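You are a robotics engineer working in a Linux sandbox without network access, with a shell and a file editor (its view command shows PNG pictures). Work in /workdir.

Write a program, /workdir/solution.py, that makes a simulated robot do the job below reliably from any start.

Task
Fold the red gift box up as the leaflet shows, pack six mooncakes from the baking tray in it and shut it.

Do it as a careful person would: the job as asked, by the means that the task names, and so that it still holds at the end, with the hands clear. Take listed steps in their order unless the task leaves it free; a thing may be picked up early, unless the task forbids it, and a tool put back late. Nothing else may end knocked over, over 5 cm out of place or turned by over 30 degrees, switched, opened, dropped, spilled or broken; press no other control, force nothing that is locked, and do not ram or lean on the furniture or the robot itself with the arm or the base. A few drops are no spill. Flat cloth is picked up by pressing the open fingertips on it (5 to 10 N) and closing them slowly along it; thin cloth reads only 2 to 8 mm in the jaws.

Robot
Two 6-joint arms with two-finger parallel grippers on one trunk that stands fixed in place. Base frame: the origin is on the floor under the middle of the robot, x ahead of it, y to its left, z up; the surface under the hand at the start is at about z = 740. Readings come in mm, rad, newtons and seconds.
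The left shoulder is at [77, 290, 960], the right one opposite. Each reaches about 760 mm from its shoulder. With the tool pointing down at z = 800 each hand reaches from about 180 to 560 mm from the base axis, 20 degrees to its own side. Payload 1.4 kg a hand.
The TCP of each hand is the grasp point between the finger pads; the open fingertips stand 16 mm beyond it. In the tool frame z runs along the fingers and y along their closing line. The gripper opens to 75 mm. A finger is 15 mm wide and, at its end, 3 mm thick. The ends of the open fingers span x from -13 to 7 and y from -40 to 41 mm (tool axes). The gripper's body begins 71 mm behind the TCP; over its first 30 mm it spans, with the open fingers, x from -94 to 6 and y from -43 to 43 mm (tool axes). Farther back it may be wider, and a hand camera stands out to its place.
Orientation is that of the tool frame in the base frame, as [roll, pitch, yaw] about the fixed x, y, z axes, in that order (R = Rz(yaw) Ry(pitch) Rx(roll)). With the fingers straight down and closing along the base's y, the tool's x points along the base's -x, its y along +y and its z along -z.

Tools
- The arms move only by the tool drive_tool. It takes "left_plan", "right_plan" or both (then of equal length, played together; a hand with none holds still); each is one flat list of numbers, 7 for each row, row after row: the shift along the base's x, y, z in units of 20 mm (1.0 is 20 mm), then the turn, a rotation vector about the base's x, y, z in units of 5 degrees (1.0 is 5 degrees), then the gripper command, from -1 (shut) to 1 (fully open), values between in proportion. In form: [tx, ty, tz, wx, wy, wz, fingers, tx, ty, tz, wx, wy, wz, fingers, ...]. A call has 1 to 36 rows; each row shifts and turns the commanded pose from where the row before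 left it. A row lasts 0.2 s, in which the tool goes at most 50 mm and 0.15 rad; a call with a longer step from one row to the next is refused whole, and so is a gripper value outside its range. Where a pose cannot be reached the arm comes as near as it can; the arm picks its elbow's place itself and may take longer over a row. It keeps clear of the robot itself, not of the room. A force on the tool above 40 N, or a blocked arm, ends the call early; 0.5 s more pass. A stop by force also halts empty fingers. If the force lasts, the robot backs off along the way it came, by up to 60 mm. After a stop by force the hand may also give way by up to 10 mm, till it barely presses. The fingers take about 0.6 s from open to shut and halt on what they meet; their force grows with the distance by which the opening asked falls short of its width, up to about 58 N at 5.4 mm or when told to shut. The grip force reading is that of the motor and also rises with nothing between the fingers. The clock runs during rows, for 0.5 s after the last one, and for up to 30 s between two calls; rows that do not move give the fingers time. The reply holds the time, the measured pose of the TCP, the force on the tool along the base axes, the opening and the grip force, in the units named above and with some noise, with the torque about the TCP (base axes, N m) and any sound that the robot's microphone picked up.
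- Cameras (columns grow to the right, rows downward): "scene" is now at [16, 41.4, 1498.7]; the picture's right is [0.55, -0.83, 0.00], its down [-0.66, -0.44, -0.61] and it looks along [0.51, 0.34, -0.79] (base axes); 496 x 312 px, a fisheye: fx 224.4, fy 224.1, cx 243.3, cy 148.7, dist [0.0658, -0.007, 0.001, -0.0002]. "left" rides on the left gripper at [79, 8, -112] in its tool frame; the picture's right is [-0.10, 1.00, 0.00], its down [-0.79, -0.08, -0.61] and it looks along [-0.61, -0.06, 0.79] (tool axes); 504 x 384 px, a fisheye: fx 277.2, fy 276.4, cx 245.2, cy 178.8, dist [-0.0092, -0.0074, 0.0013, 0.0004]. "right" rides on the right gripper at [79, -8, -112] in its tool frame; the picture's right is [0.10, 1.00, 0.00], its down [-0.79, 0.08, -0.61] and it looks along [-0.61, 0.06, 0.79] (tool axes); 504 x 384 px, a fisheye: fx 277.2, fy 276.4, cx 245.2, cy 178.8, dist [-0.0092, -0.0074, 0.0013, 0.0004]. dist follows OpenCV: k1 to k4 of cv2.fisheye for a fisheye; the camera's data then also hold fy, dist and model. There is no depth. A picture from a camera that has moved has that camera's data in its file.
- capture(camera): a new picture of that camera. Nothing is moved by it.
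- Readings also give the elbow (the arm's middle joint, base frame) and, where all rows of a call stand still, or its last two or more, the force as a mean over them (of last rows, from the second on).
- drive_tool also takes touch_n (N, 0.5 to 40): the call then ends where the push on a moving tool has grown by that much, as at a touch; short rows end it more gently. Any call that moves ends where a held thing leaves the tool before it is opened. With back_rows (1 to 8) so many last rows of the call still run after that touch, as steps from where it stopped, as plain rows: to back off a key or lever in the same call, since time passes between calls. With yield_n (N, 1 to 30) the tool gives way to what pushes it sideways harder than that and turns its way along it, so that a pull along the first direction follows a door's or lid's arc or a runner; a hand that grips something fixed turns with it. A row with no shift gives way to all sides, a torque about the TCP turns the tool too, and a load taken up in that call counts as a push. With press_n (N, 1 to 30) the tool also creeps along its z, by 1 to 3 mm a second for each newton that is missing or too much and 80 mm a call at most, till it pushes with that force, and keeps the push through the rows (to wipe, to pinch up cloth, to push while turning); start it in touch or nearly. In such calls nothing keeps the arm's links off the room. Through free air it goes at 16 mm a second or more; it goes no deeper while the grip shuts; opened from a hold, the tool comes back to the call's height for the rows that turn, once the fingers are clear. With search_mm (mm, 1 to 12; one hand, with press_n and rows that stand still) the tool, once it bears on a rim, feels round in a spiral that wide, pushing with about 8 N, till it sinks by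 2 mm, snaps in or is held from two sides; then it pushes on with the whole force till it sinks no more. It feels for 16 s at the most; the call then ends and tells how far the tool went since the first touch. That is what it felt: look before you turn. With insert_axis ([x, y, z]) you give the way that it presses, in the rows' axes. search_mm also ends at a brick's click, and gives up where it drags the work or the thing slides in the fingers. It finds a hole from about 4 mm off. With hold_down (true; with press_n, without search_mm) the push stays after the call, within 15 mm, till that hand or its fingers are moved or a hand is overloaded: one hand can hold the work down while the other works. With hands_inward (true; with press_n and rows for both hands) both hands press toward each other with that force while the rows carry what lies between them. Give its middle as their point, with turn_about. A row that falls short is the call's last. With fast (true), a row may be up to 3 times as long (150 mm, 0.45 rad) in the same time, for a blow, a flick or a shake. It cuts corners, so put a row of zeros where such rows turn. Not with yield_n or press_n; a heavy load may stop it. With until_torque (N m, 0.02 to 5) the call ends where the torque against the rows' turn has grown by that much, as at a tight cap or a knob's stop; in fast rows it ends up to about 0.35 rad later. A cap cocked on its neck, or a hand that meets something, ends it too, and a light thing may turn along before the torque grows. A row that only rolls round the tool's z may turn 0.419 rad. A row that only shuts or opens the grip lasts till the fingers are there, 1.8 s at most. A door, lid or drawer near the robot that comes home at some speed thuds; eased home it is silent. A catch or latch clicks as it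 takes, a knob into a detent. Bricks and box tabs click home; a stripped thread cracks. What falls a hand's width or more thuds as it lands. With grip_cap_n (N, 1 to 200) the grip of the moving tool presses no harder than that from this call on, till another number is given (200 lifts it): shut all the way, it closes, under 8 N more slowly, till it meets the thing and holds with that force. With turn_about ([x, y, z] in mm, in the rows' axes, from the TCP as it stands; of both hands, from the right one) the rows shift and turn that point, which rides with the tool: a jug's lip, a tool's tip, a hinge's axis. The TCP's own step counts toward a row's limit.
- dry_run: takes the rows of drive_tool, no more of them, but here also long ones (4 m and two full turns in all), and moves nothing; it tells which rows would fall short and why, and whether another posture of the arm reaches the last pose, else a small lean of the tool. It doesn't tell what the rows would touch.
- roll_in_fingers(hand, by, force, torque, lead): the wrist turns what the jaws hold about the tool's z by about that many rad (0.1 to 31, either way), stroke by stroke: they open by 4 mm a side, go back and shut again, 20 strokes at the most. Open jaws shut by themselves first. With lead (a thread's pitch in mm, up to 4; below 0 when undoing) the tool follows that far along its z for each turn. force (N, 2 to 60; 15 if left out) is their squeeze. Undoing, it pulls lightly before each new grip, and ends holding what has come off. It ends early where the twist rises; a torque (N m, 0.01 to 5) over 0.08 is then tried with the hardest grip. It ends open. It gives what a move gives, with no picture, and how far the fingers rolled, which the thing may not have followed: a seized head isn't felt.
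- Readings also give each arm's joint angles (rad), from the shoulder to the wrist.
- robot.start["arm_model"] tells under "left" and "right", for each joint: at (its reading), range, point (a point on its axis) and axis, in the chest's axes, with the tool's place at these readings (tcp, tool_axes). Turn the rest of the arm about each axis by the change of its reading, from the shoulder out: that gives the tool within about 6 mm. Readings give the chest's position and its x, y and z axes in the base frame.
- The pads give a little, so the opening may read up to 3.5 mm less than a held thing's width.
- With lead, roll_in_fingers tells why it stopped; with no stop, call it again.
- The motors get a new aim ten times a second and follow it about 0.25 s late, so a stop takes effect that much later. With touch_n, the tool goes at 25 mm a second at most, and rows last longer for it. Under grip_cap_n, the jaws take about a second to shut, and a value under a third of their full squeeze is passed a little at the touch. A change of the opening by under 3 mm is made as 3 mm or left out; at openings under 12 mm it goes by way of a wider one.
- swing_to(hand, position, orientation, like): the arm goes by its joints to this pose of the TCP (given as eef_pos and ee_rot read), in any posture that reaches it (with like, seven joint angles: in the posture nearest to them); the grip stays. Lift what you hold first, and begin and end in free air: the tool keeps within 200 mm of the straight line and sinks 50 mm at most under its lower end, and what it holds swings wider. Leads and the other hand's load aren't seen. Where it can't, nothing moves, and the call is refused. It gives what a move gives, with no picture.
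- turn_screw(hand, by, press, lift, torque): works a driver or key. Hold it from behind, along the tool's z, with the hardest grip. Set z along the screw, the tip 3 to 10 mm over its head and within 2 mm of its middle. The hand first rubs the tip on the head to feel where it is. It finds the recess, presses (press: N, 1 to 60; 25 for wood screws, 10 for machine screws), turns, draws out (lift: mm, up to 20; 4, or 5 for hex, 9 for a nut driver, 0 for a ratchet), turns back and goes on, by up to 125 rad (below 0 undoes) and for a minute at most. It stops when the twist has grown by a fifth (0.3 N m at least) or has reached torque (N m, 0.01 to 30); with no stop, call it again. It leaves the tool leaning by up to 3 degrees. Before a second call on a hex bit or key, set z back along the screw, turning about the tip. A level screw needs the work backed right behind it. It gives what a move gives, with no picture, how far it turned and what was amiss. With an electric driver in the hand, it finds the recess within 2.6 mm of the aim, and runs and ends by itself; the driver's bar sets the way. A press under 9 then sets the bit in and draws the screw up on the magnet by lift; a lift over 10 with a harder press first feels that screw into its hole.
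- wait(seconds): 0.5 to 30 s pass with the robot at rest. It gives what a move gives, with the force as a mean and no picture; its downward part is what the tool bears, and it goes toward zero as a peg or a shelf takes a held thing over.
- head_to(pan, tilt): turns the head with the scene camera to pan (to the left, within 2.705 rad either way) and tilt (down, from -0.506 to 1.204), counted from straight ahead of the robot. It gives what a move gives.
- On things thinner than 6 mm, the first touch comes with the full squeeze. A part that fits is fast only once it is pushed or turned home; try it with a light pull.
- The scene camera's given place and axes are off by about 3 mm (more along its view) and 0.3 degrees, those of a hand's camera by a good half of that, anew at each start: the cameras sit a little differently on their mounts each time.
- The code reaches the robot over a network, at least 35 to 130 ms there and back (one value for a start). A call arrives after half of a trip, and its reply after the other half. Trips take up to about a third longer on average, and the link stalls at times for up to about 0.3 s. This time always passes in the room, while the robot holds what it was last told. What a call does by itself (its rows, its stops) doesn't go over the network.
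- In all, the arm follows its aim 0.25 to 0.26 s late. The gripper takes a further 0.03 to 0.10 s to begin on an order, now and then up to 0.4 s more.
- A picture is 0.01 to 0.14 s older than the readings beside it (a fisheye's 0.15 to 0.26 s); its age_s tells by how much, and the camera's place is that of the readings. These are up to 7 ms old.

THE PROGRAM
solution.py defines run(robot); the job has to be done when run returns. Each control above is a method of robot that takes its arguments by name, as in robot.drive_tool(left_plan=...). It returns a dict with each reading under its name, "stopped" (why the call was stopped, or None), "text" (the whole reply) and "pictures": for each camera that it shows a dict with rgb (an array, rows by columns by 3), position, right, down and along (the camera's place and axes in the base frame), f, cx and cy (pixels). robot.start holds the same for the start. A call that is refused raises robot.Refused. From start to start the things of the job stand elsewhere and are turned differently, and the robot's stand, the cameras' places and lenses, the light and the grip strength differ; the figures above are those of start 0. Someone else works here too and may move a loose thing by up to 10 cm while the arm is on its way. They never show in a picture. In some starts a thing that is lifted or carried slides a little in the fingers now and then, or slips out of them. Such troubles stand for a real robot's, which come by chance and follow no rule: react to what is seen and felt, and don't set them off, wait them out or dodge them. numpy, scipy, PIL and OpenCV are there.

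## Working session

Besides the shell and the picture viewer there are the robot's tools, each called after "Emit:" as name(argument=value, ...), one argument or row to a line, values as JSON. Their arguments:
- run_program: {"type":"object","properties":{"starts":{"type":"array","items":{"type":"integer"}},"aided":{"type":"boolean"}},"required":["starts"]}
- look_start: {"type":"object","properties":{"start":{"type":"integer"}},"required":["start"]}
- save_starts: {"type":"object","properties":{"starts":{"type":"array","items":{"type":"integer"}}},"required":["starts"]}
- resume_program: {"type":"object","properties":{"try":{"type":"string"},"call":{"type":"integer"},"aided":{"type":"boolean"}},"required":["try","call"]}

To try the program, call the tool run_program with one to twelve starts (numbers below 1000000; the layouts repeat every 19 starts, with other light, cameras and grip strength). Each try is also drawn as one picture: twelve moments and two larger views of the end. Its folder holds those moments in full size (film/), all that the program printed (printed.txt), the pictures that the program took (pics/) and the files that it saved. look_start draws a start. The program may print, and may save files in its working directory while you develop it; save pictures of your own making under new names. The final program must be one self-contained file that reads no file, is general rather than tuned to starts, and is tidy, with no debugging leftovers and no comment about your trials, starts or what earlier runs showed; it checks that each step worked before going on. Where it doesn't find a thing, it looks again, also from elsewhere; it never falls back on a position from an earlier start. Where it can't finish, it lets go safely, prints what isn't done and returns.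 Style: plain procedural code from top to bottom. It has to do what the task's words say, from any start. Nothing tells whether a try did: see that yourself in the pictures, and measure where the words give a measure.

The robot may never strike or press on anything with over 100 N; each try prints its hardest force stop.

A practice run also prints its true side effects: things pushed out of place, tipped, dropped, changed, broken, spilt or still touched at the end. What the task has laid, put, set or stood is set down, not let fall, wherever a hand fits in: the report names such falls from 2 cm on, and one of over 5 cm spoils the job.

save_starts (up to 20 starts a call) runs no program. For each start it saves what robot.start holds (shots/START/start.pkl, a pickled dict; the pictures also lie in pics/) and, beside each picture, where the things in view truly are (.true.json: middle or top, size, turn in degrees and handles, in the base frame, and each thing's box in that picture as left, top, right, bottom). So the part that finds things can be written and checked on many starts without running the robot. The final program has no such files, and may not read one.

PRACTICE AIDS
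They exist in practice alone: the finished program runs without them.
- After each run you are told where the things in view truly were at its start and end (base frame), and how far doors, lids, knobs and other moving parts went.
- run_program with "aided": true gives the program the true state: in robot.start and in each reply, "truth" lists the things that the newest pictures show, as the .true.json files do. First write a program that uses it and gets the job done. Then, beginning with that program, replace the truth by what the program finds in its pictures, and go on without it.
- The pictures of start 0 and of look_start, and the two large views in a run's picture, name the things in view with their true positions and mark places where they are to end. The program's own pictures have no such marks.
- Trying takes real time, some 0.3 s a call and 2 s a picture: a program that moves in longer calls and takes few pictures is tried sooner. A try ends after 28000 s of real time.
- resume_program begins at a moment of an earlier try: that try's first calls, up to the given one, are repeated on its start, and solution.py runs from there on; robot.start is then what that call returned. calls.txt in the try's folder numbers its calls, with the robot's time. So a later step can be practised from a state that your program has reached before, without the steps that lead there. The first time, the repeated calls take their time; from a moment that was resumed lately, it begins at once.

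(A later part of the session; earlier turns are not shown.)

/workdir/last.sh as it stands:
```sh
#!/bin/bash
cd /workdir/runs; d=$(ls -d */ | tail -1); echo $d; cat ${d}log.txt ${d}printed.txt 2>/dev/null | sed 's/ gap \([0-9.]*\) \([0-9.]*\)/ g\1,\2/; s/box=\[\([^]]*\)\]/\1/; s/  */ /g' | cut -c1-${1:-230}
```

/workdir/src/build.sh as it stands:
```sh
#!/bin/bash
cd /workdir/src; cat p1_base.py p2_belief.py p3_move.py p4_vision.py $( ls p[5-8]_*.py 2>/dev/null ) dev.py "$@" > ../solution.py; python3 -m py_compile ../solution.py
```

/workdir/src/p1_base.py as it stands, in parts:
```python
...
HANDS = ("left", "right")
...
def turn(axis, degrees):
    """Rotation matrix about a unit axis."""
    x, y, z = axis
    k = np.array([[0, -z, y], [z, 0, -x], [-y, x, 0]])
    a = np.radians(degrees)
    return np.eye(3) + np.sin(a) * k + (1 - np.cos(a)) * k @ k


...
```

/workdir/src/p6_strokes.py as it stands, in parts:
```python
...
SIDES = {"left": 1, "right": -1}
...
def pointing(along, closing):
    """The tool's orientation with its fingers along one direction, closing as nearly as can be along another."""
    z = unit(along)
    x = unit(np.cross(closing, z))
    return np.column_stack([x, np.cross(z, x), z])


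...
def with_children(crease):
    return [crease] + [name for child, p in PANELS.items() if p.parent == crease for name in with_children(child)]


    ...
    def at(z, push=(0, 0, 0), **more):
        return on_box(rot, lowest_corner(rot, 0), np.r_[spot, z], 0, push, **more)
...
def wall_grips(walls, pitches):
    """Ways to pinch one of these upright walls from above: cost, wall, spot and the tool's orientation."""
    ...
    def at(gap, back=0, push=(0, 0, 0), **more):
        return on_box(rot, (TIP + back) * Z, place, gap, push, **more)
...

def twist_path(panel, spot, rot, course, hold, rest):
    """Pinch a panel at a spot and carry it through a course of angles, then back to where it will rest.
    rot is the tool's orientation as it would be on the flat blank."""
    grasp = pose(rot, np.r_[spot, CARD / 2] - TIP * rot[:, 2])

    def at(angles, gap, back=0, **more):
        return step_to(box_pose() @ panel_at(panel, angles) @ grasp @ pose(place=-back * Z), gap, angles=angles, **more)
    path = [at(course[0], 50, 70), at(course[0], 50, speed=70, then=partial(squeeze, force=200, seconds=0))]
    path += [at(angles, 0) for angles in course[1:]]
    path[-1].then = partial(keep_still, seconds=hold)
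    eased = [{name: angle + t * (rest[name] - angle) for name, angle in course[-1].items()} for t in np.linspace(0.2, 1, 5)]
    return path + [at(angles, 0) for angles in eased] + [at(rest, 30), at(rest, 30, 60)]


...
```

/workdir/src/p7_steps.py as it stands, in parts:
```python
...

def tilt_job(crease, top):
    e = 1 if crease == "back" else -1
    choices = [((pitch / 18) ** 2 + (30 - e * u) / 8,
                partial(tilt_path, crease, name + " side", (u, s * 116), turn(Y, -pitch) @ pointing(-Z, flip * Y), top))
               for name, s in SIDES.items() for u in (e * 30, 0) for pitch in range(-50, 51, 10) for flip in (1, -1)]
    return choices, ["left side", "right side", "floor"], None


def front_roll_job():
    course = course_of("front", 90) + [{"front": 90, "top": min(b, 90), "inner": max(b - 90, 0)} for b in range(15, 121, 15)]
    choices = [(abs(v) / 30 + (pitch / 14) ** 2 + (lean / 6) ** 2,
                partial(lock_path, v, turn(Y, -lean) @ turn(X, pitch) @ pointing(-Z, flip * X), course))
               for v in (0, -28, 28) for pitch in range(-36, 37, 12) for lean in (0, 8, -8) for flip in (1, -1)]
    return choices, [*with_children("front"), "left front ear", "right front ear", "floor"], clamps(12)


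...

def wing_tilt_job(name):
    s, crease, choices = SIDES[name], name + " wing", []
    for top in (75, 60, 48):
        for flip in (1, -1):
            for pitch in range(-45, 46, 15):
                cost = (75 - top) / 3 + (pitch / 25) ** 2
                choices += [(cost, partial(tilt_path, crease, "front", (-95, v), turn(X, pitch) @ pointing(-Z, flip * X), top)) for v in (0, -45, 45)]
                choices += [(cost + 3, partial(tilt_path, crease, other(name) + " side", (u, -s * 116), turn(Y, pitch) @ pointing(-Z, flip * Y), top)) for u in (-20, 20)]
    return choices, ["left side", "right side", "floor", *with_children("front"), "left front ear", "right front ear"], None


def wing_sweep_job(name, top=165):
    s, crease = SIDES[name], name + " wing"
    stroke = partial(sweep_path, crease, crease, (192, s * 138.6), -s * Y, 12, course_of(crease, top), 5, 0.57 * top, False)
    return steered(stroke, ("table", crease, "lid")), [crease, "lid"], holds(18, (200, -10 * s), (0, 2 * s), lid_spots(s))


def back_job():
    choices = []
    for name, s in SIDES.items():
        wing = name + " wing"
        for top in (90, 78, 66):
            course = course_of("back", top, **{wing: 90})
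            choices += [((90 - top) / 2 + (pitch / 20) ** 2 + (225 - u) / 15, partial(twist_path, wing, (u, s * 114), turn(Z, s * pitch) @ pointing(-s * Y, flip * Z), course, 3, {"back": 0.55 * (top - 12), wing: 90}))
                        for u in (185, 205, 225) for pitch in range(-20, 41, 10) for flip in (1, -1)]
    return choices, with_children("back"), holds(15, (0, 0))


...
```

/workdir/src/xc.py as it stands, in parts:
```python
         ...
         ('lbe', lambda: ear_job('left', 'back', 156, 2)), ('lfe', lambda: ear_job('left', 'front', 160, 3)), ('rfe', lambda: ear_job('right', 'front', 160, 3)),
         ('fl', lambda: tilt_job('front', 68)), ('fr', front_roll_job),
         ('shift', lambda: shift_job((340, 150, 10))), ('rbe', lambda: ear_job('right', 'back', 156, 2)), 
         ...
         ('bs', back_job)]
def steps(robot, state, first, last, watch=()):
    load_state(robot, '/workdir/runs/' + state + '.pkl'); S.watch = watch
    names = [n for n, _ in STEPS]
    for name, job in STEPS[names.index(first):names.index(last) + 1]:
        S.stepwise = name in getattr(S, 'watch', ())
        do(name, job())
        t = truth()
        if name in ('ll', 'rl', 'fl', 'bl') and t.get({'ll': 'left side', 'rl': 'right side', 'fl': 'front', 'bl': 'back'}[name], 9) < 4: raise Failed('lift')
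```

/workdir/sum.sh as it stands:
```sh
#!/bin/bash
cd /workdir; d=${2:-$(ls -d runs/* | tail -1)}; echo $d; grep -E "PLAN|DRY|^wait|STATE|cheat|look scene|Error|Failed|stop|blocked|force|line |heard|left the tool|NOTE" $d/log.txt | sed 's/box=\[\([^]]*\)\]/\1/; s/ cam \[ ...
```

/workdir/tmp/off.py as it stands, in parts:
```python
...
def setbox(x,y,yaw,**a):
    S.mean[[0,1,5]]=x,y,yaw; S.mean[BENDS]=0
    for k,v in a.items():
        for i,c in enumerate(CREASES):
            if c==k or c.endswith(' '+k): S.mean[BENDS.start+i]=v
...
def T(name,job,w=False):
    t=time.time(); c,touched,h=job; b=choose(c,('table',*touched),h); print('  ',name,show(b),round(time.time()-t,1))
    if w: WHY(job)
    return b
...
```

Emit:
resume_program(
  try="064_start2",
  call=173,
  aided=true,
)

```text
start 2: the program ran to its end; ended at 681 s after 111 calls; force stops 0; side effects: none; picture: runs/065_start2/film.png
truly, at the start (base frame, mm): red gift box middle [438.0, 181.0, 741.0], turned -72.0 degrees; mooncake middle [402.0, -154.0, 756.0], turned 135.0 degrees; red gift box inside top [439.0, 182.0, 743.0], turned -72.0 degrees; mooncake middle [322.0, -145.0, 756.0], turned 101.0 degrees; mooncake middle [410.0, -74.0, 756.0], turned 118.0 degrees; mooncake middle [330.0, -66.0, 756.0], turned 84.0 degrees; mooncake middle [489.0, -82.0, 756.0], turned 152.0 degrees; mooncake middle [481.0, -162.0, 756.0], turned 169.0 degrees; baking tray middle [406.0, -114.0, 746.0], turned -96.0 degrees; red gift box inner wall middle [289.0, 133.0, 741.0], turned to -0.0 degrees (shut 90.0, open 0.0); red gift box wall top middle [315.0, 142.0, 741.0], turned to -0.0 degrees (shut 90.0, open 0.0); red gift box front wall middle [341.0, 150.0, 741.0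], turned to -0.0 degrees (shut 90.0, open 0.0); red gift box right front ear middle [379.0, 30.0, 741.0], turned to -0.0 degrees (shut 90.0, open 0.0); red gift box left front ear middle [302.0, 270.0, 741.0], turned to -0.0 degrees (shut 90.0, open 0.0); red gift box right side middle [476.0, 61.0, 741.0], turned to 0.0 degrees (shut 90.0, open 0.0); yellow t-shirt middle [616.0, -312.0, 752.0], its own corners (two of the hem, then the upper outer ends) [[491.0, -241.0, 742.0], [504.0, -238.0, 752.0], [592.0, -322.0, 756.0], [597.0, -338.0, 745.0]], the middle of its top edge [518.0, -383.0, 749.0], 25% lying open
truly, at the end (base frame, mm): red gift box middle [350.0, 147.0, 741.0], turned -80.0 degrees; mooncake middle [402.0, -154.0, 756.0], turned 135.0 degrees; red gift box inside top [352.0, 148.0, 743.0], turned -80.0 degrees; mooncake middle [322.0, -145.0, 756.0], turned 101.0 degrees; mooncake middle [410.0, -74.0, 756.0], turned 118.0 degrees; mooncake middle [330.0, -66.0, 756.0], turned 84.0 degrees; mooncake middle [489.0, -82.0, 756.0], turned 152.0 degrees; mooncake middle [481.0, -162.0, 756.0], turned 169.0 degrees; red gift box left side middle [333.0, 247.0, 766.0], turned to 91.3 degrees (shut 90.0, open 0.0); red gift box left back ear middle [410.0, 232.0, 765.0], turned to 88.6 degrees (shut 90.0, open 0.0); red gift box wall top middle [278.0, 135.0, 791.0], turned to 81.2 degrees (shut 90.0, open 0.0); baking tray middle [406.0, -114.0, 746.0], turned -96.0 degrees; red gift box inner wall middle [281.0, 135.0, 767.0], turned to 97.8 degrees (shut 90.0, open 0.0); red gift box front wall middle [274.0, 134.0, 766.0], turned to 89.5 degrees (shut 90.0, open 0.0); red gift box left lid wing middle [528.0, 295.0, 742.0], turned to 1.4 degrees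 (shut 90.0, open 0.0); red gift box back wall middle [450.0, 165.0, 742.0], turned to 0.0 degrees (shut 90.0, open 0.0)
truly, parts that move: red gift box inner wall turns from 90 (shut) to 0 (open) degrees: -0 at the start, -0 to 107.8 on the way, 97.8 at the end; red gift box wall top turns from 90 (shut) to 0 (open) degrees: -0 at the start, -0 to 98.1 on the way, 81.2 at the end; red gift box front wall turns from 90 (shut) to 0 (open) degrees: -0 at the start, -0 to 91.1 on the way, 89.5 at the end; red gift box right front ear turns from 90 (shut) to 0 (open) degrees: -0 at the start, -0 to 98.7 on the way, 89.6 at the end; red gift box left front ear turns from 90 (shut) to 0 (open) degrees: -0 at the start, -0 to 105.8 on the way, 89.6 at the end; red gift box right side turns from 90 (shut) to 0 (open) degrees: 0 at the start, 0 to 91 on the way, 88.8 at the end; red gift box left side turns from 90 (shut) to 0 (open) degrees: 73.3 at the start, 73.3 to 91.4 on the way, 91.3 at the end; red gift box left back ear turns from 90 (shut) to 0 (open) degrees: 88.7 at the start, 88.6 to 88.7 on the way, 88.6 at the end
```

```bash
/workdir/sum.sh
```

```text
runs/065_start2
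PLAN 25 sweep r (123, -143) z[0.2 0.5 -0.9]x[-0.5 0.8 0.3] hold ((0, 66),) z[0 -0.2 -1 ]x[-1 -0 -0.]
wait 348 149 741 10 0 rbe=154 rs=89
#197 look scene n=385 ok=1.00 chi=0 box [342.6 152.3 10.5] | 348 149 742 10 0
STATE rbe after call 197
PLAN 15 tilt l (-95, 45) z[-0 -0.2 -1 ]x[0 1 -0.2]
wait 346 179 823 7 48 front=90 back=7
#208 look scene n=382 ok=1.00 chi=0 box [343.1 154.8 10.3] lw=5 | 348 151 742 10 0
 cheat left wing 5 1.4
STATE lwl after call 208
PLAN 14 sweep l (192, 138.6) z[0 -0.2 -1 ]x[-0.5 0.9 -0.2] hold ((145, -60),) z[0.3 0.3 -0.9]x[-0.7 0.7 0 ]
wait 348 151 742 10 0 lw=1
 cheat left wing 94 1.4
#233 look scene n=383 ok=1.00 chi=1 box [343.1 155.1 10.5] | 348 151 742 10 0
STATE lws after call 233
PLAN 18 tilt r (-95, 0) z[-0 0.4 -0.9]x[0 -0.9 -0.4]
wait 357 124 821 13 48 front=90
#244 look scene n=382 ok=1.00 chi=10 box [345.4 152.3 10.1] lfe=86 rw=10 | 350 148 742 10 0
STATE rwl after call 244
PLAN 6 sweep r (192, -138.6) z[0.2 0.3 -0.9]x[0.5 -0.8 -0.2] hold ((185, 10),) z[0 -0.2 -1 ]x[-1 -0 -0.]
wait 350 148 742 10 0 rw=1
 cheat right wing 94 1.4
#268 look scene n=386 ok=0.99 chi=0 box [344.8 151.3 10.3] lfe=86 | 350 147 742 10 0
STATE rws after call 268
PLAN 24 twist l (225, 114) z[0.4 -0 -0.9]x[-0.9 -0 -0.4] hold ((0, 0),) z[0.2 0.2 -1 ]x[-0.7 0.7 0 ]
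wait 350 147 741 10 0 back=0
 cheat back 30 0.0
#284 look scene n=401 ok=0.87 chi=2 box [344.9 151.3 10.1] lfe=86 lw=107 rfe=87 | 350 147 741 10 0
 cheat left wing 107 1.4
STATE bs after call 284
```

```bash
cd /workdir/src; python3 - <<'EOF'
s=open('p6_strokes.py').read()
s=s.replace("def twist_path(panel, spot, rot, course, hold, rest):","def twist_path(panel, spot, rot, course, hold, rest, opening):")
s=s.replace("path = [at(course[0], 50, 70), at(course[0], 50, speed=70,","path = [at(course[0], opening, 70), at(course[0], opening, speed=70,")
open('p6_strokes.py','w').write(s)
s=open('p7_steps.py').read()
a=s.index("def wing_tilt_job("); b=s.index("def wing_sweep_job(")
s=s[:a]+'''def wing_start_job(name):
    s, wing = SIDES[name], name + " wing"
    choices = [((105 - top) / 4 + ((pitch - 10) / 25) ** 2 + abs(u - 225) / 15,
                partial(twist_path, wing, (u, s * 111), turn(Z, s * pitch) @ pointing(-s * Y, flip * Z), [{wing: a} for a in np.linspace(45, top, 4)], 1, {wing: 0.55 * (top - 12)}, 75))
               for top in (105, 90, 75) for u in (210, 228) for pitch in range(-10, 51, 10) for flip in (1, -1)]
    return choices, with_children("back"), None


'''+s[b:]
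s=s.replace('{"back": 0.55 * (top - 12), wing: 90}))','{"back": 0.55 * (top - 12), wing: 90}, 44))')
a=s.index("def tilt_job("); b=s.index("def front_roll_job(")
s=s[:a]+'''def tilt_job(crease, tops):
    walls = [name + " side" for name in SIDES]
    choices = [(cost / 2 + (tops[0] - top) / 2, partial(tilt_path, crease, wall, spot, rot, top))
               for top in tops for cost, wall, spot, rot in wall_grips(walls, range(-56, 57, 7))]
    return choices, [*walls, "floor"], None


'''+s[b:]
open('p7_steps.py','w').write(s)
s=open('xc.py').read()
s=s.replace("tilt_job('front', 68)","tilt_job('front', (68, 60))")
a=s.index("         ('lwl'"); b=s.index("def steps(")
s=s[:a]+"""         ('bl', lambda: tilt_job('back', (66, 58, 50, 42))), ('lwl', lambda: wing_start_job('left')), ('rwl', lambda: wing_start_job('right')), ('lws', lambda: wing_sweep_job('left')), ('rws', lambda: wing_sweep_job('right')),
         ('bs', back_job)]
"""+s[b:]
open('xc.py','w').write(s)
EOF
cat > x9.py <<'EOF'
@guarded
def run(robot):
    steps(robot, '065_start2/state_rbe', 'bl', 'bs', ('lwl',))
EOF
./build.sh xc.py x9.py; cat > ../tmp/t4.py <<'EOF'
exec(open('/workdir/tmp/off.py').read())
for p in eval(sys.argv[1]):
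    print(p)
    base=dict(side=90,ear=90,front=90,top=90,inner=90)
    setbox(*p,**base); b=T('tilt',tilt_job('back',(66,58,50,42))); print('      top',b[2] and b[2].args[-1])
    for n in HANDS:
        setbox(*p,**base,back=10); b=T(n+' start',wing_start_job(n)); print('      top',b[2] and b[2].args[3][-1])
EOF
cd ../tmp; (OMP_NUM_THREADS=1 python3 t4.py "[(345,150,10),(315,130,5),(400,160,5)]" > o1.txt 2>&1 &) ; OMP_NUM_THREADS=1 python3 t4.py "[(330,150,-15),(330,120,30),(350,150,45)]" > o2.txt 2>&1; sleep 1; cat o1.txt o2.txt | cut -c1-200
```

```text
(345, 150, 10)
   tilt   16 tilt l (35, 118) z[ 0.2 -0.  -1. ]x[-1.  -0.  -0.2] 2.7
      top 42
   left start    0 twist l (228, 111) z[ 0.3 -0.4 -0.8]x[-0.9 -0.1 -0.3] 0.0
      top {'left wing': np.float64(105.0)}
   right start   10 twist r (228, -111) z[ 0.6  0.5 -0.6]x[-0.8  0.3 -0.6] 0.3
      top {'right wing': np.float64(75.0)}
(315, 130, 5)
   tilt   18 tilt l (35, 118) z[ 0.1  0.  -1. ]x[-1.   0.  -0.1] 3.2
      top 42
   left start    0 twist l (228, 111) z[ 0.3 -0.4 -0.8]x[-0.9 -0.1 -0.3] 0.0
      top {'left wing': np.float64(105.0)}
   right start    8 twist r (228, -111) z[ 0.6  0.4 -0.7]x[-0.8  0.2 -0.6] 0.2
      top {'right wing': np.float64(90.0)}
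(400, 160, 5)
   tilt   21 tilt l (35, 118) z[ 0.3  0.  -0.9]x[-0.9 -0.  -0.3] 3.1
      top 42
   left start    0 twist l (228, 111) z[ 0.5 -0.4 -0.8]x[-0.9 -0.1 -0.5] 0.1
      top {'left wing': np.float64(105.0)}
   right start   19 twist r (210, -111) z[ 0.6  0.5 -0.6]x[-0.8  0.3 -0.6] 0.3
      top {'right wing': np.float64(75.0)}
(330, 150, -15)
   tilt   20 tilt l (35, 118) z[ 0.3 -0.  -0.9]x[-0.9  0.  -0.3] 4.0
      top 42
   left start    0 twist l (228, 111) z[ 0.5 -0.4 -0.8]x[-0.9 -0.1 -0.5] 0.0
      top {'left wing': np.float64(105.0)}
   right start    5 twist r (228, -111) z[ 0.3  0.5 -0.8]x[-0.9  0.1 -0.3] 0.2
      top {'right wing': np.float64(90.0)}
(330, 120, 30)
   tilt   16 tilt l (15, 118) z[-0.1 -0.  -1. ]x[-1.  -0.   0.1] 3.1
      top 42
   left start    0 twist l (228, 111) z[ 0.3 -0.4 -0.8]x[-0.9 -0.1 -0.3] 0.0
      top {'left wing': np.float64(105.0)}
   right start   16 twist r (210, -111) z[ 0.6  0.5 -0.6]x[-0.8  0.3 -0.6] 0.4
      top {'right wing': np.float64(75.0)}
(350, 150, 45)
   tilt   14 tilt l (35, 118) z[ 0. -0. -1.]x[-1. -0. -0.] 3.0
      top 58
   left start    0 twist l (228, 111) z[ 0.3 -0.4 -0.8]x[-0.9 -0.1 -0.3] 0.0
      top {'left wing': np.float64(105.0)}
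   right start NONE 0.3
      top None
```

Emit:
resume_program(
  try="065_start2",
  call=197,
  aided=true,
)

```text
start 2: the program ran to its end; ended at 687 s after 102 calls; force stops 0; side effects: none; picture: runs/066_start2/film.png
truly, at the start (base frame, mm): red gift box middle [438.0, 181.0, 741.0], turned -72.0 degrees; mooncake middle [402.0, -154.0, 756.0], turned 135.0 degrees; red gift box inside top [439.0, 182.0, 743.0], turned -72.0 degrees; mooncake middle [322.0, -145.0, 756.0], turned 101.0 degrees; mooncake middle [410.0, -74.0, 756.0], turned 118.0 degrees; mooncake middle [330.0, -66.0, 756.0], turned 84.0 degrees; mooncake middle [489.0, -82.0, 756.0], turned 152.0 degrees; mooncake middle [481.0, -162.0, 756.0], turned 169.0 degrees; baking tray middle [406.0, -114.0, 746.0], turned -96.0 degrees; red gift box inner wall middle [289.0, 133.0, 741.0], turned to -0.0 degrees (shut 90.0, open 0.0); red gift box wall top middle [315.0, 142.0, 741.0], turned to -0.0 degrees (shut 90.0, open 0.0); red gift box front wall middle [341.0, 150.0, 741.0], turned to -0.0 degrees (shut 90.0, open 0.0); red gift box right front ear middle [379.0, 30.0, 741.0], turned to -0.0 degrees (shut 90.0, open 0.0); red gift box left front ear middle [302.0, 270.0, 741.0], turned to -0.0 degrees (shut 90.0, open 0.0); red gift box right side middle [476.0, 61.0, 741.0], turned to 0.0 degrees (shut 90.0, open 0.0); yellow t-shirt middle [616.0, -312.0, 752.0], its own corners (two of the hem, then the upper outer ends) [[491.0, -241.0, 742.0], [504.0, -238.0, 752.0], [592.0, -322.0, 756.0], [597.0, -338.0, 745.0]], the middle of its top edge [518.0, -383.0, 749.0], 25% lying open
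truly, at the end (base frame, mm): red gift box middle [324.0, 156.0, 741.0], turned -84.0 degrees; mooncake middle [402.0, -154.0, 756.0], turned 135.0 degrees; red gift box inside top [326.0, 156.0, 743.0], turned -84.0 degrees; mooncake middle [322.0, -145.0, 756.0], turned 101.0 degrees; mooncake middle [410.0, -74.0, 756.0], turned 118.0 degrees; mooncake middle [330.0, -66.0, 756.0], turned 84.0 degrees; mooncake middle [489.0, -82.0, 756.0], turned 152.0 degrees; mooncake middle [481.0, -162.0, 756.0], turned 169.0 degrees; red gift box left side middle [313.0, 256.0, 766.0], turned to 91.1 degrees (shut 90.0, open 0.0); red gift box left back ear middle [389.0, 237.0, 765.0], turned to 88.6 degrees (shut 90.0, open 0.0); red gift box wall top middle [251.0, 148.0, 791.0], turned to 81.0 degrees (shut 90.0, open 0.0); red gift box left lid wing middle [509.0, 286.0, 768.0], turned to 49.3 degrees (shut 90.0, open 0.0); red gift box inner wall middle [255.0, 148.0, 768.0], turned to 98.1 degrees (shut 90.0, open 0.0); baking tray middle [406.0, -114.0, 746.0], turned -96.0 degrees; red gift box front wall middle [248.0, 147.0, 766.0], turned to 89.5 degrees (shut 90.0, open 0.0); red gift box back wall middle [424.0, 167.0, 744.0], turned to 6.8 degrees (shut 90.0, open 0.0)
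truly, parts that move: red gift box inner wall turns from 90 (shut) to 0 (open) degrees: -0 at the start, -0 to 98.1 on the way, 98.1 at the end; red gift box wall top turns from 90 (shut) to 0 (open) degrees: -0 at the start, -0 to 81 on the way, 81 at the end; red gift box front wall turns from 90 (shut) to 0 (open) degrees: -0 at the start, -0 to 89.5 on the way, 89.5 at the end; red gift box right front ear turns from 90 (shut) to 0 (open) degrees: -0 at the start, -0 to -0 on the way, -0 at the end; red gift box left front ear turns from 90 (shut) to 0 (open) degrees: -0 at the start, -0 to 89.6 on the way, 89.6 at the end; red gift box right side turns from 90 (shut) to 0 (open) degrees: 0 at the start, 0 to 88.8 on the way, 88.8 at the end; red gift box left side turns from 90 (shut) to 0 (open) degrees: 91.3 at the start, 91.1 to 91.3 on the way, 91.1 at the end; red gift box left back ear turns from 90 (shut) to 0 (open) degrees: 88.7 at the start, 88.6 to 88.7 on the way, 88.6 at the end
```

```bash
/workdir/sum.sh; /workdir/last.sh 170 | sed -n '/== lwl/,/STATE/p'
```

```text
runs/066_start2
PLAN 16 tilt l (35, 118) z[0.2 0 -1 ]x[-1 -0 -0.2]
wait 373 152 801 10 41 ls=91 back=32 lid=9
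 cheat right back ear 91 87.8
#208 look scene n=386 ok=1.00 chi=1 box [341.3 155.4 10.4] | 346 151 741 10 0 lfe=90
STATE bl after call 208
PLAN 0 twist l (228, 111) z[0.3 -0.4 -0.8]x[-0.9 -0.1 -0.3]
wait 343 145 748 11 5 lw=104
#228 look scene n=382 ok=0.99 chi=19 box [332.3 150.9 7.1] lw=47 | 338 148 741 7 0
 cheat left wing 47 51.3
STATE lwl after call 228
PLAN 7 twist r (228, -111) z[0.6 0.4 -0.7]x[-0.8 0.2 -0.6]
wait 333 158 750 8 6 rw=87 lid=2 rs=89
#239 look scene n=363 ok=0.96 chi=4 box [319.8 159.9 6.7] | 325 156 741 7 0
STATE rwl after call 239
PLAN 12 sweep l (192, 138.6) z[-0 -0 -1.]x[-0.5 -0.9 -0 ] hold ((145, -60),) z[0.3 0.3 -0.9]x[-0.9 0.1 -0.3]
wait 326 156 754 6 9 lw=51
 cheat left wing 94 51.3
#261 look scene n=352 ok=0.97 chi=0 box [319.4 160.6 6.7] | 324 156 741 6 0
STATE lws after call 261
PLAN 8 sweep r (192, -138.6) z[0.3 0.2 -0.9]x[-0.5 0.9 0 ] hold ((225, 10),) z[0.2 -0.2 -1 ]x[-1 -0 -0.2]
wait 325 156 754 6 9 rw=44
 cheat right wing 94 43.8
#283 look scene n=348 ok=0.97 chi=1 box [318.8 160.2 6.7] | 324 156 741 6 0
STATE rws after call 283
PLAN 27 twist l (225, 114) z[0.4 -0 -0.9]x[-0.9 0 -0.4] hold ((0, 0),) z[0.2 0.2 -1 ]x[-0.7 0.7 0 ]
wait 324 156 741 6 0 back=7
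 cheat left wing 90 49.3
#299 look scene n=343 ok=0.97 chi=3 box [318.8 160.4 6.6] back=6 | 324 156 741 6 0 back=7
STATE bs after call 299
===== lwl
PLAN 0 twist l (228, 111) z[ 0.3 -0.4 -0.8]x[-0.9 -0.1 -0.3]
#209 t=514 l tip [203.5 157.5 85.1] e [0.2 1.9 1.1] [] F [-3.6 -1.2 0.8] g74.5,0.0 | 346 151 741 10 0 
#210 look left n=96 ok=0.99 chi=2 box [341.4 155.5 10.3] | 346 151 741 10 0
#212 t=515 l tip [204.9 154.9 85.4] e [ 1.4 -0.8 1.8] [45] F [-3.1 -1. 0.5] g74.5,0.0 | 346 151 741 10 0 lw=1 
#213 t=517 l tip [225.5 107.4 39.6] e [1.5 0.5 1.9] [45] F [-5.4 -2.1 1.9] g74.5,0.0 | 346 151 741 10 0 lw=1 
#214 t=519 l tip [226.4 105.3 40.1] e [ 2.4 -1.6 2.3] [45] F [-1.6 0.2 1.3] g2.1,60.8 | 340 146 746 7 3 lw=45 
#215 t=520 l tip [222.1 98.2 40.2] e [-1.3 -4.7 -0.3] [65] F [4. 1.1 0.1] g2.1,59.6 | 338 142 749 8 6 lw=64 lid=2 
#216 t=522 l tip [220.2 92.3 41.7] e [-3. -5.9 -0. ] [85] F [-3.8 1.5 1.2] g2.1,60.0 | 338 142 750 9 6 lw=83 lid=2 
#217 t=523 l tip [222.6 89.4 43.3] e [-0.7 -4. 2. ] [105] F [-7.2 4.6 0.4] g2.1,59.7 | 343 145 748 11 5 lw=104 
wait 343 145 748 11 5 lw=104
#219 t=526 l tip [223.1 90.9 41.2] e [-0.1 -5.1 -0.5] [94] F [ 5. -1.2 0.9] g2.1,60.1 | 342 146 753 10 8 lw=94 lid=4 
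#220 t=527 l tip [223.1 96. 40.9] e [-0.1 -2.6 -0.9] [83] F [ 4.3 -0.8 0.5] g2.1,59.7 | 341 146 752 10 8 lw=83 lid=3 
#221 t=528 l tip [222.6 99.1 39.7] e [-0.7 -2. -1.5] [73] F [3.5 0.2 1.4] g2.1,59.8 | 340 147 752 9 8 lw=72 lid=4 
#222 t=529 l tip [223.6 101.5 43.7] e [ 0.1 -2.1 3.6] [62] F [2.2 0.3 1.5] g2.1,60.2 | 338 147 746 8 3 lw=62 
#223 t=530 l tip [224.5 104.4 41.1] e [ 0.8 -1.3 2.4] [51] F [ 0.9 -0.6 0.8] g2.1,59.6 | 338 148 746 7 4 lw=51 
#224 t=531 l tip [225.6 105. 39. ] e [ 1.9 -0.8 0.2] [51] F [-1. -0.5 0.6] g29.6,0.1 | 338 148 741 7 0 lw=51 
#225 t=532 l tip [205.9 140.8 79.6] e [ 0.3 -2. -2.6] [51] F [ 4.2 1.2 -1.9] g29.6,0.0 | 338 148 741 7 0 lw=51 
#226 look left n=120 ok=0.88 chi=35 box [335.4 146.4 7.3] lw=47 | 338 148 741 7 0 lw=51
#227 t=536 l tip [-20.8 267. 243.3] e [ 0.5 -1.5 -0.7] [] F [2.7 0.5 1.6] g75.0,0.0 | 338 148 741 7 0 
#228 look scene n=382 ok=0.99 chi=19 box [332.3 150.9 7.1] lw=47 | 338 148 741 7 0
 cheat left wing 47 51.3
STATE lwl after call 228
```

```bash
/workdir/last.sh 170 | sed -n '/== lws/,/STATE/p' | grep -v gain
```

```text
===== lws
PLAN 12 sweep l (192, 138.6) z[-0. -0. -1.]x[-0.5 -0.9 -0. ] hold ((145, -60),) z[ 0.3 0.3 -0.9]x[-0.9 0.1 -0.3]
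#240 t=566 r tip [151.7 -57.5 104.9] e [1. 2.8 2.9] [] F [-2.1 -1.7 0.4] g0.0,45.9 | 325 156 741 7 0 
#241 look right n=118 ok=0.84 chi=25 box [319.8 160.1 6.6] | 325 156 741 7 0
#242 t=570 r tip [149.7 -56.7 8.3] e [-0.9 3.7 3.3] [] F [-0.6 -1.9 20.8] g0.0,46.1 | 326 156 754 6 9 
#243 t=573 l tip [186.1 141.2 121. ] e [ 0.4 -0.7 2.2] [] F [-6.3 0.2 0.1] g0.0,43.0 | 326 156 754 6 9 
#244 look left n=75 ok=0.31 chi=1 box [318.2 158.5 5.6] | 326 156 754 6 9
#246 t=576 l tip [180. 101.2 44. ] e [ -4.4 -20.2 -0.9] [65] F [-0.5 0.9 -1.4] g0.0,42.4 | 326 156 754 6 9 lw=51 
#247 t=577 l tip [182. 99.8 45.3] e [ -1.9 -12.6 -3. ] [80] F [ 1.9 0.6 -1.7] g0.0,43.0 | 326 156 754 6 9 lw=51 
#248 t=578 l tip [186.7 89.6 51.6] e [ 1.1 -12.7 1.6] [94] F [-3.2 1. -2.1] g0.0,42.3 | 326 156 754 6 9 lw=51 
#249 t=579 l tip [185.5 83.2 51.3] e [ -0.1 -11. 1.1] [108] F [1. 0.4 0.4] g0.0,43.1 | 326 156 754 6 9 lw=51 
#250 t=580 l tip [186. 77.6 48.8] e [ 0.1 -8.6 0.6] [122] F [-6.7 0.5 -0.3] g0.0,42.2 | 326 156 754 6 9 lw=51 
#251 t=581 l tip [188.2 72.3 41.2] e [ 1.6 -6.6 -2.8] [137] F [-6.1 1.7 1. ] g0.0,42.0 | 326 156 754 6 9 lw=51 
#252 t=582 l tip [188.9 69.3 34.1] e [ 1.3 -3.7 -3.8] [151] F [0.7 0. 1.4] g0.0,42.9 | 326 156 754 6 9 lw=51 
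#253 t=582 l tip [189. 68.8 24.3] e [ 0.2 -0.3 -6. ] [165] F [-3.2 0.1 -0.1] g0.0,42.8 | 326 156 754 6 9 lw=51 
#254 t=583 l tip [186.6 68.4 23.8] e [-2.2 -0.7 -6.6] [165] F [ 0.4 0.6 -1.8] g0.0,42.7 | 326 156 754 6 9 lw=51 
wait 326 156 754 6 9 lw=51
#256 t=592 l tip [184.8 112.5 115.1] e [-0.7 -1.6 -5.1] [94] F [-0.4 -0.3 -1.4] g0.0,42.3 | 326 156 754 6 9 lw=51 
#257 t=595 r tip [146.8 -57.8 96.3] e [-3.9 2.5 -5.7] [] F [-2.3 -2.1 -1.9] g0.0,46.3 | 324 156 741 6 0 lw=51 
 cheat left wing 94 51.3
#258 look left n=113 ok=0.87 chi=2 box [319.2 161.3 6.7] | 324 156 741 6 0 lw=51
#259 t=598 l tip [ -9.4 253.3 244.5] e [0.5 1.7 0.5] [] F [ 2. -0. -0.4] g75.0,0.0 | 324 156 741 6 0 
#260 t=602 r tip [ -78. -473.4 241.9] e [-2.8 2.3 -2.1] [] F [ 3.5 -0.9 0.8] g75.0,0.1 | 324 156 741 6 0 
#261 look scene n=352 ok=0.97 chi=0 box [319.4 160.6 6.7] | 324 156 741 6 0
STATE lws after call 261
```

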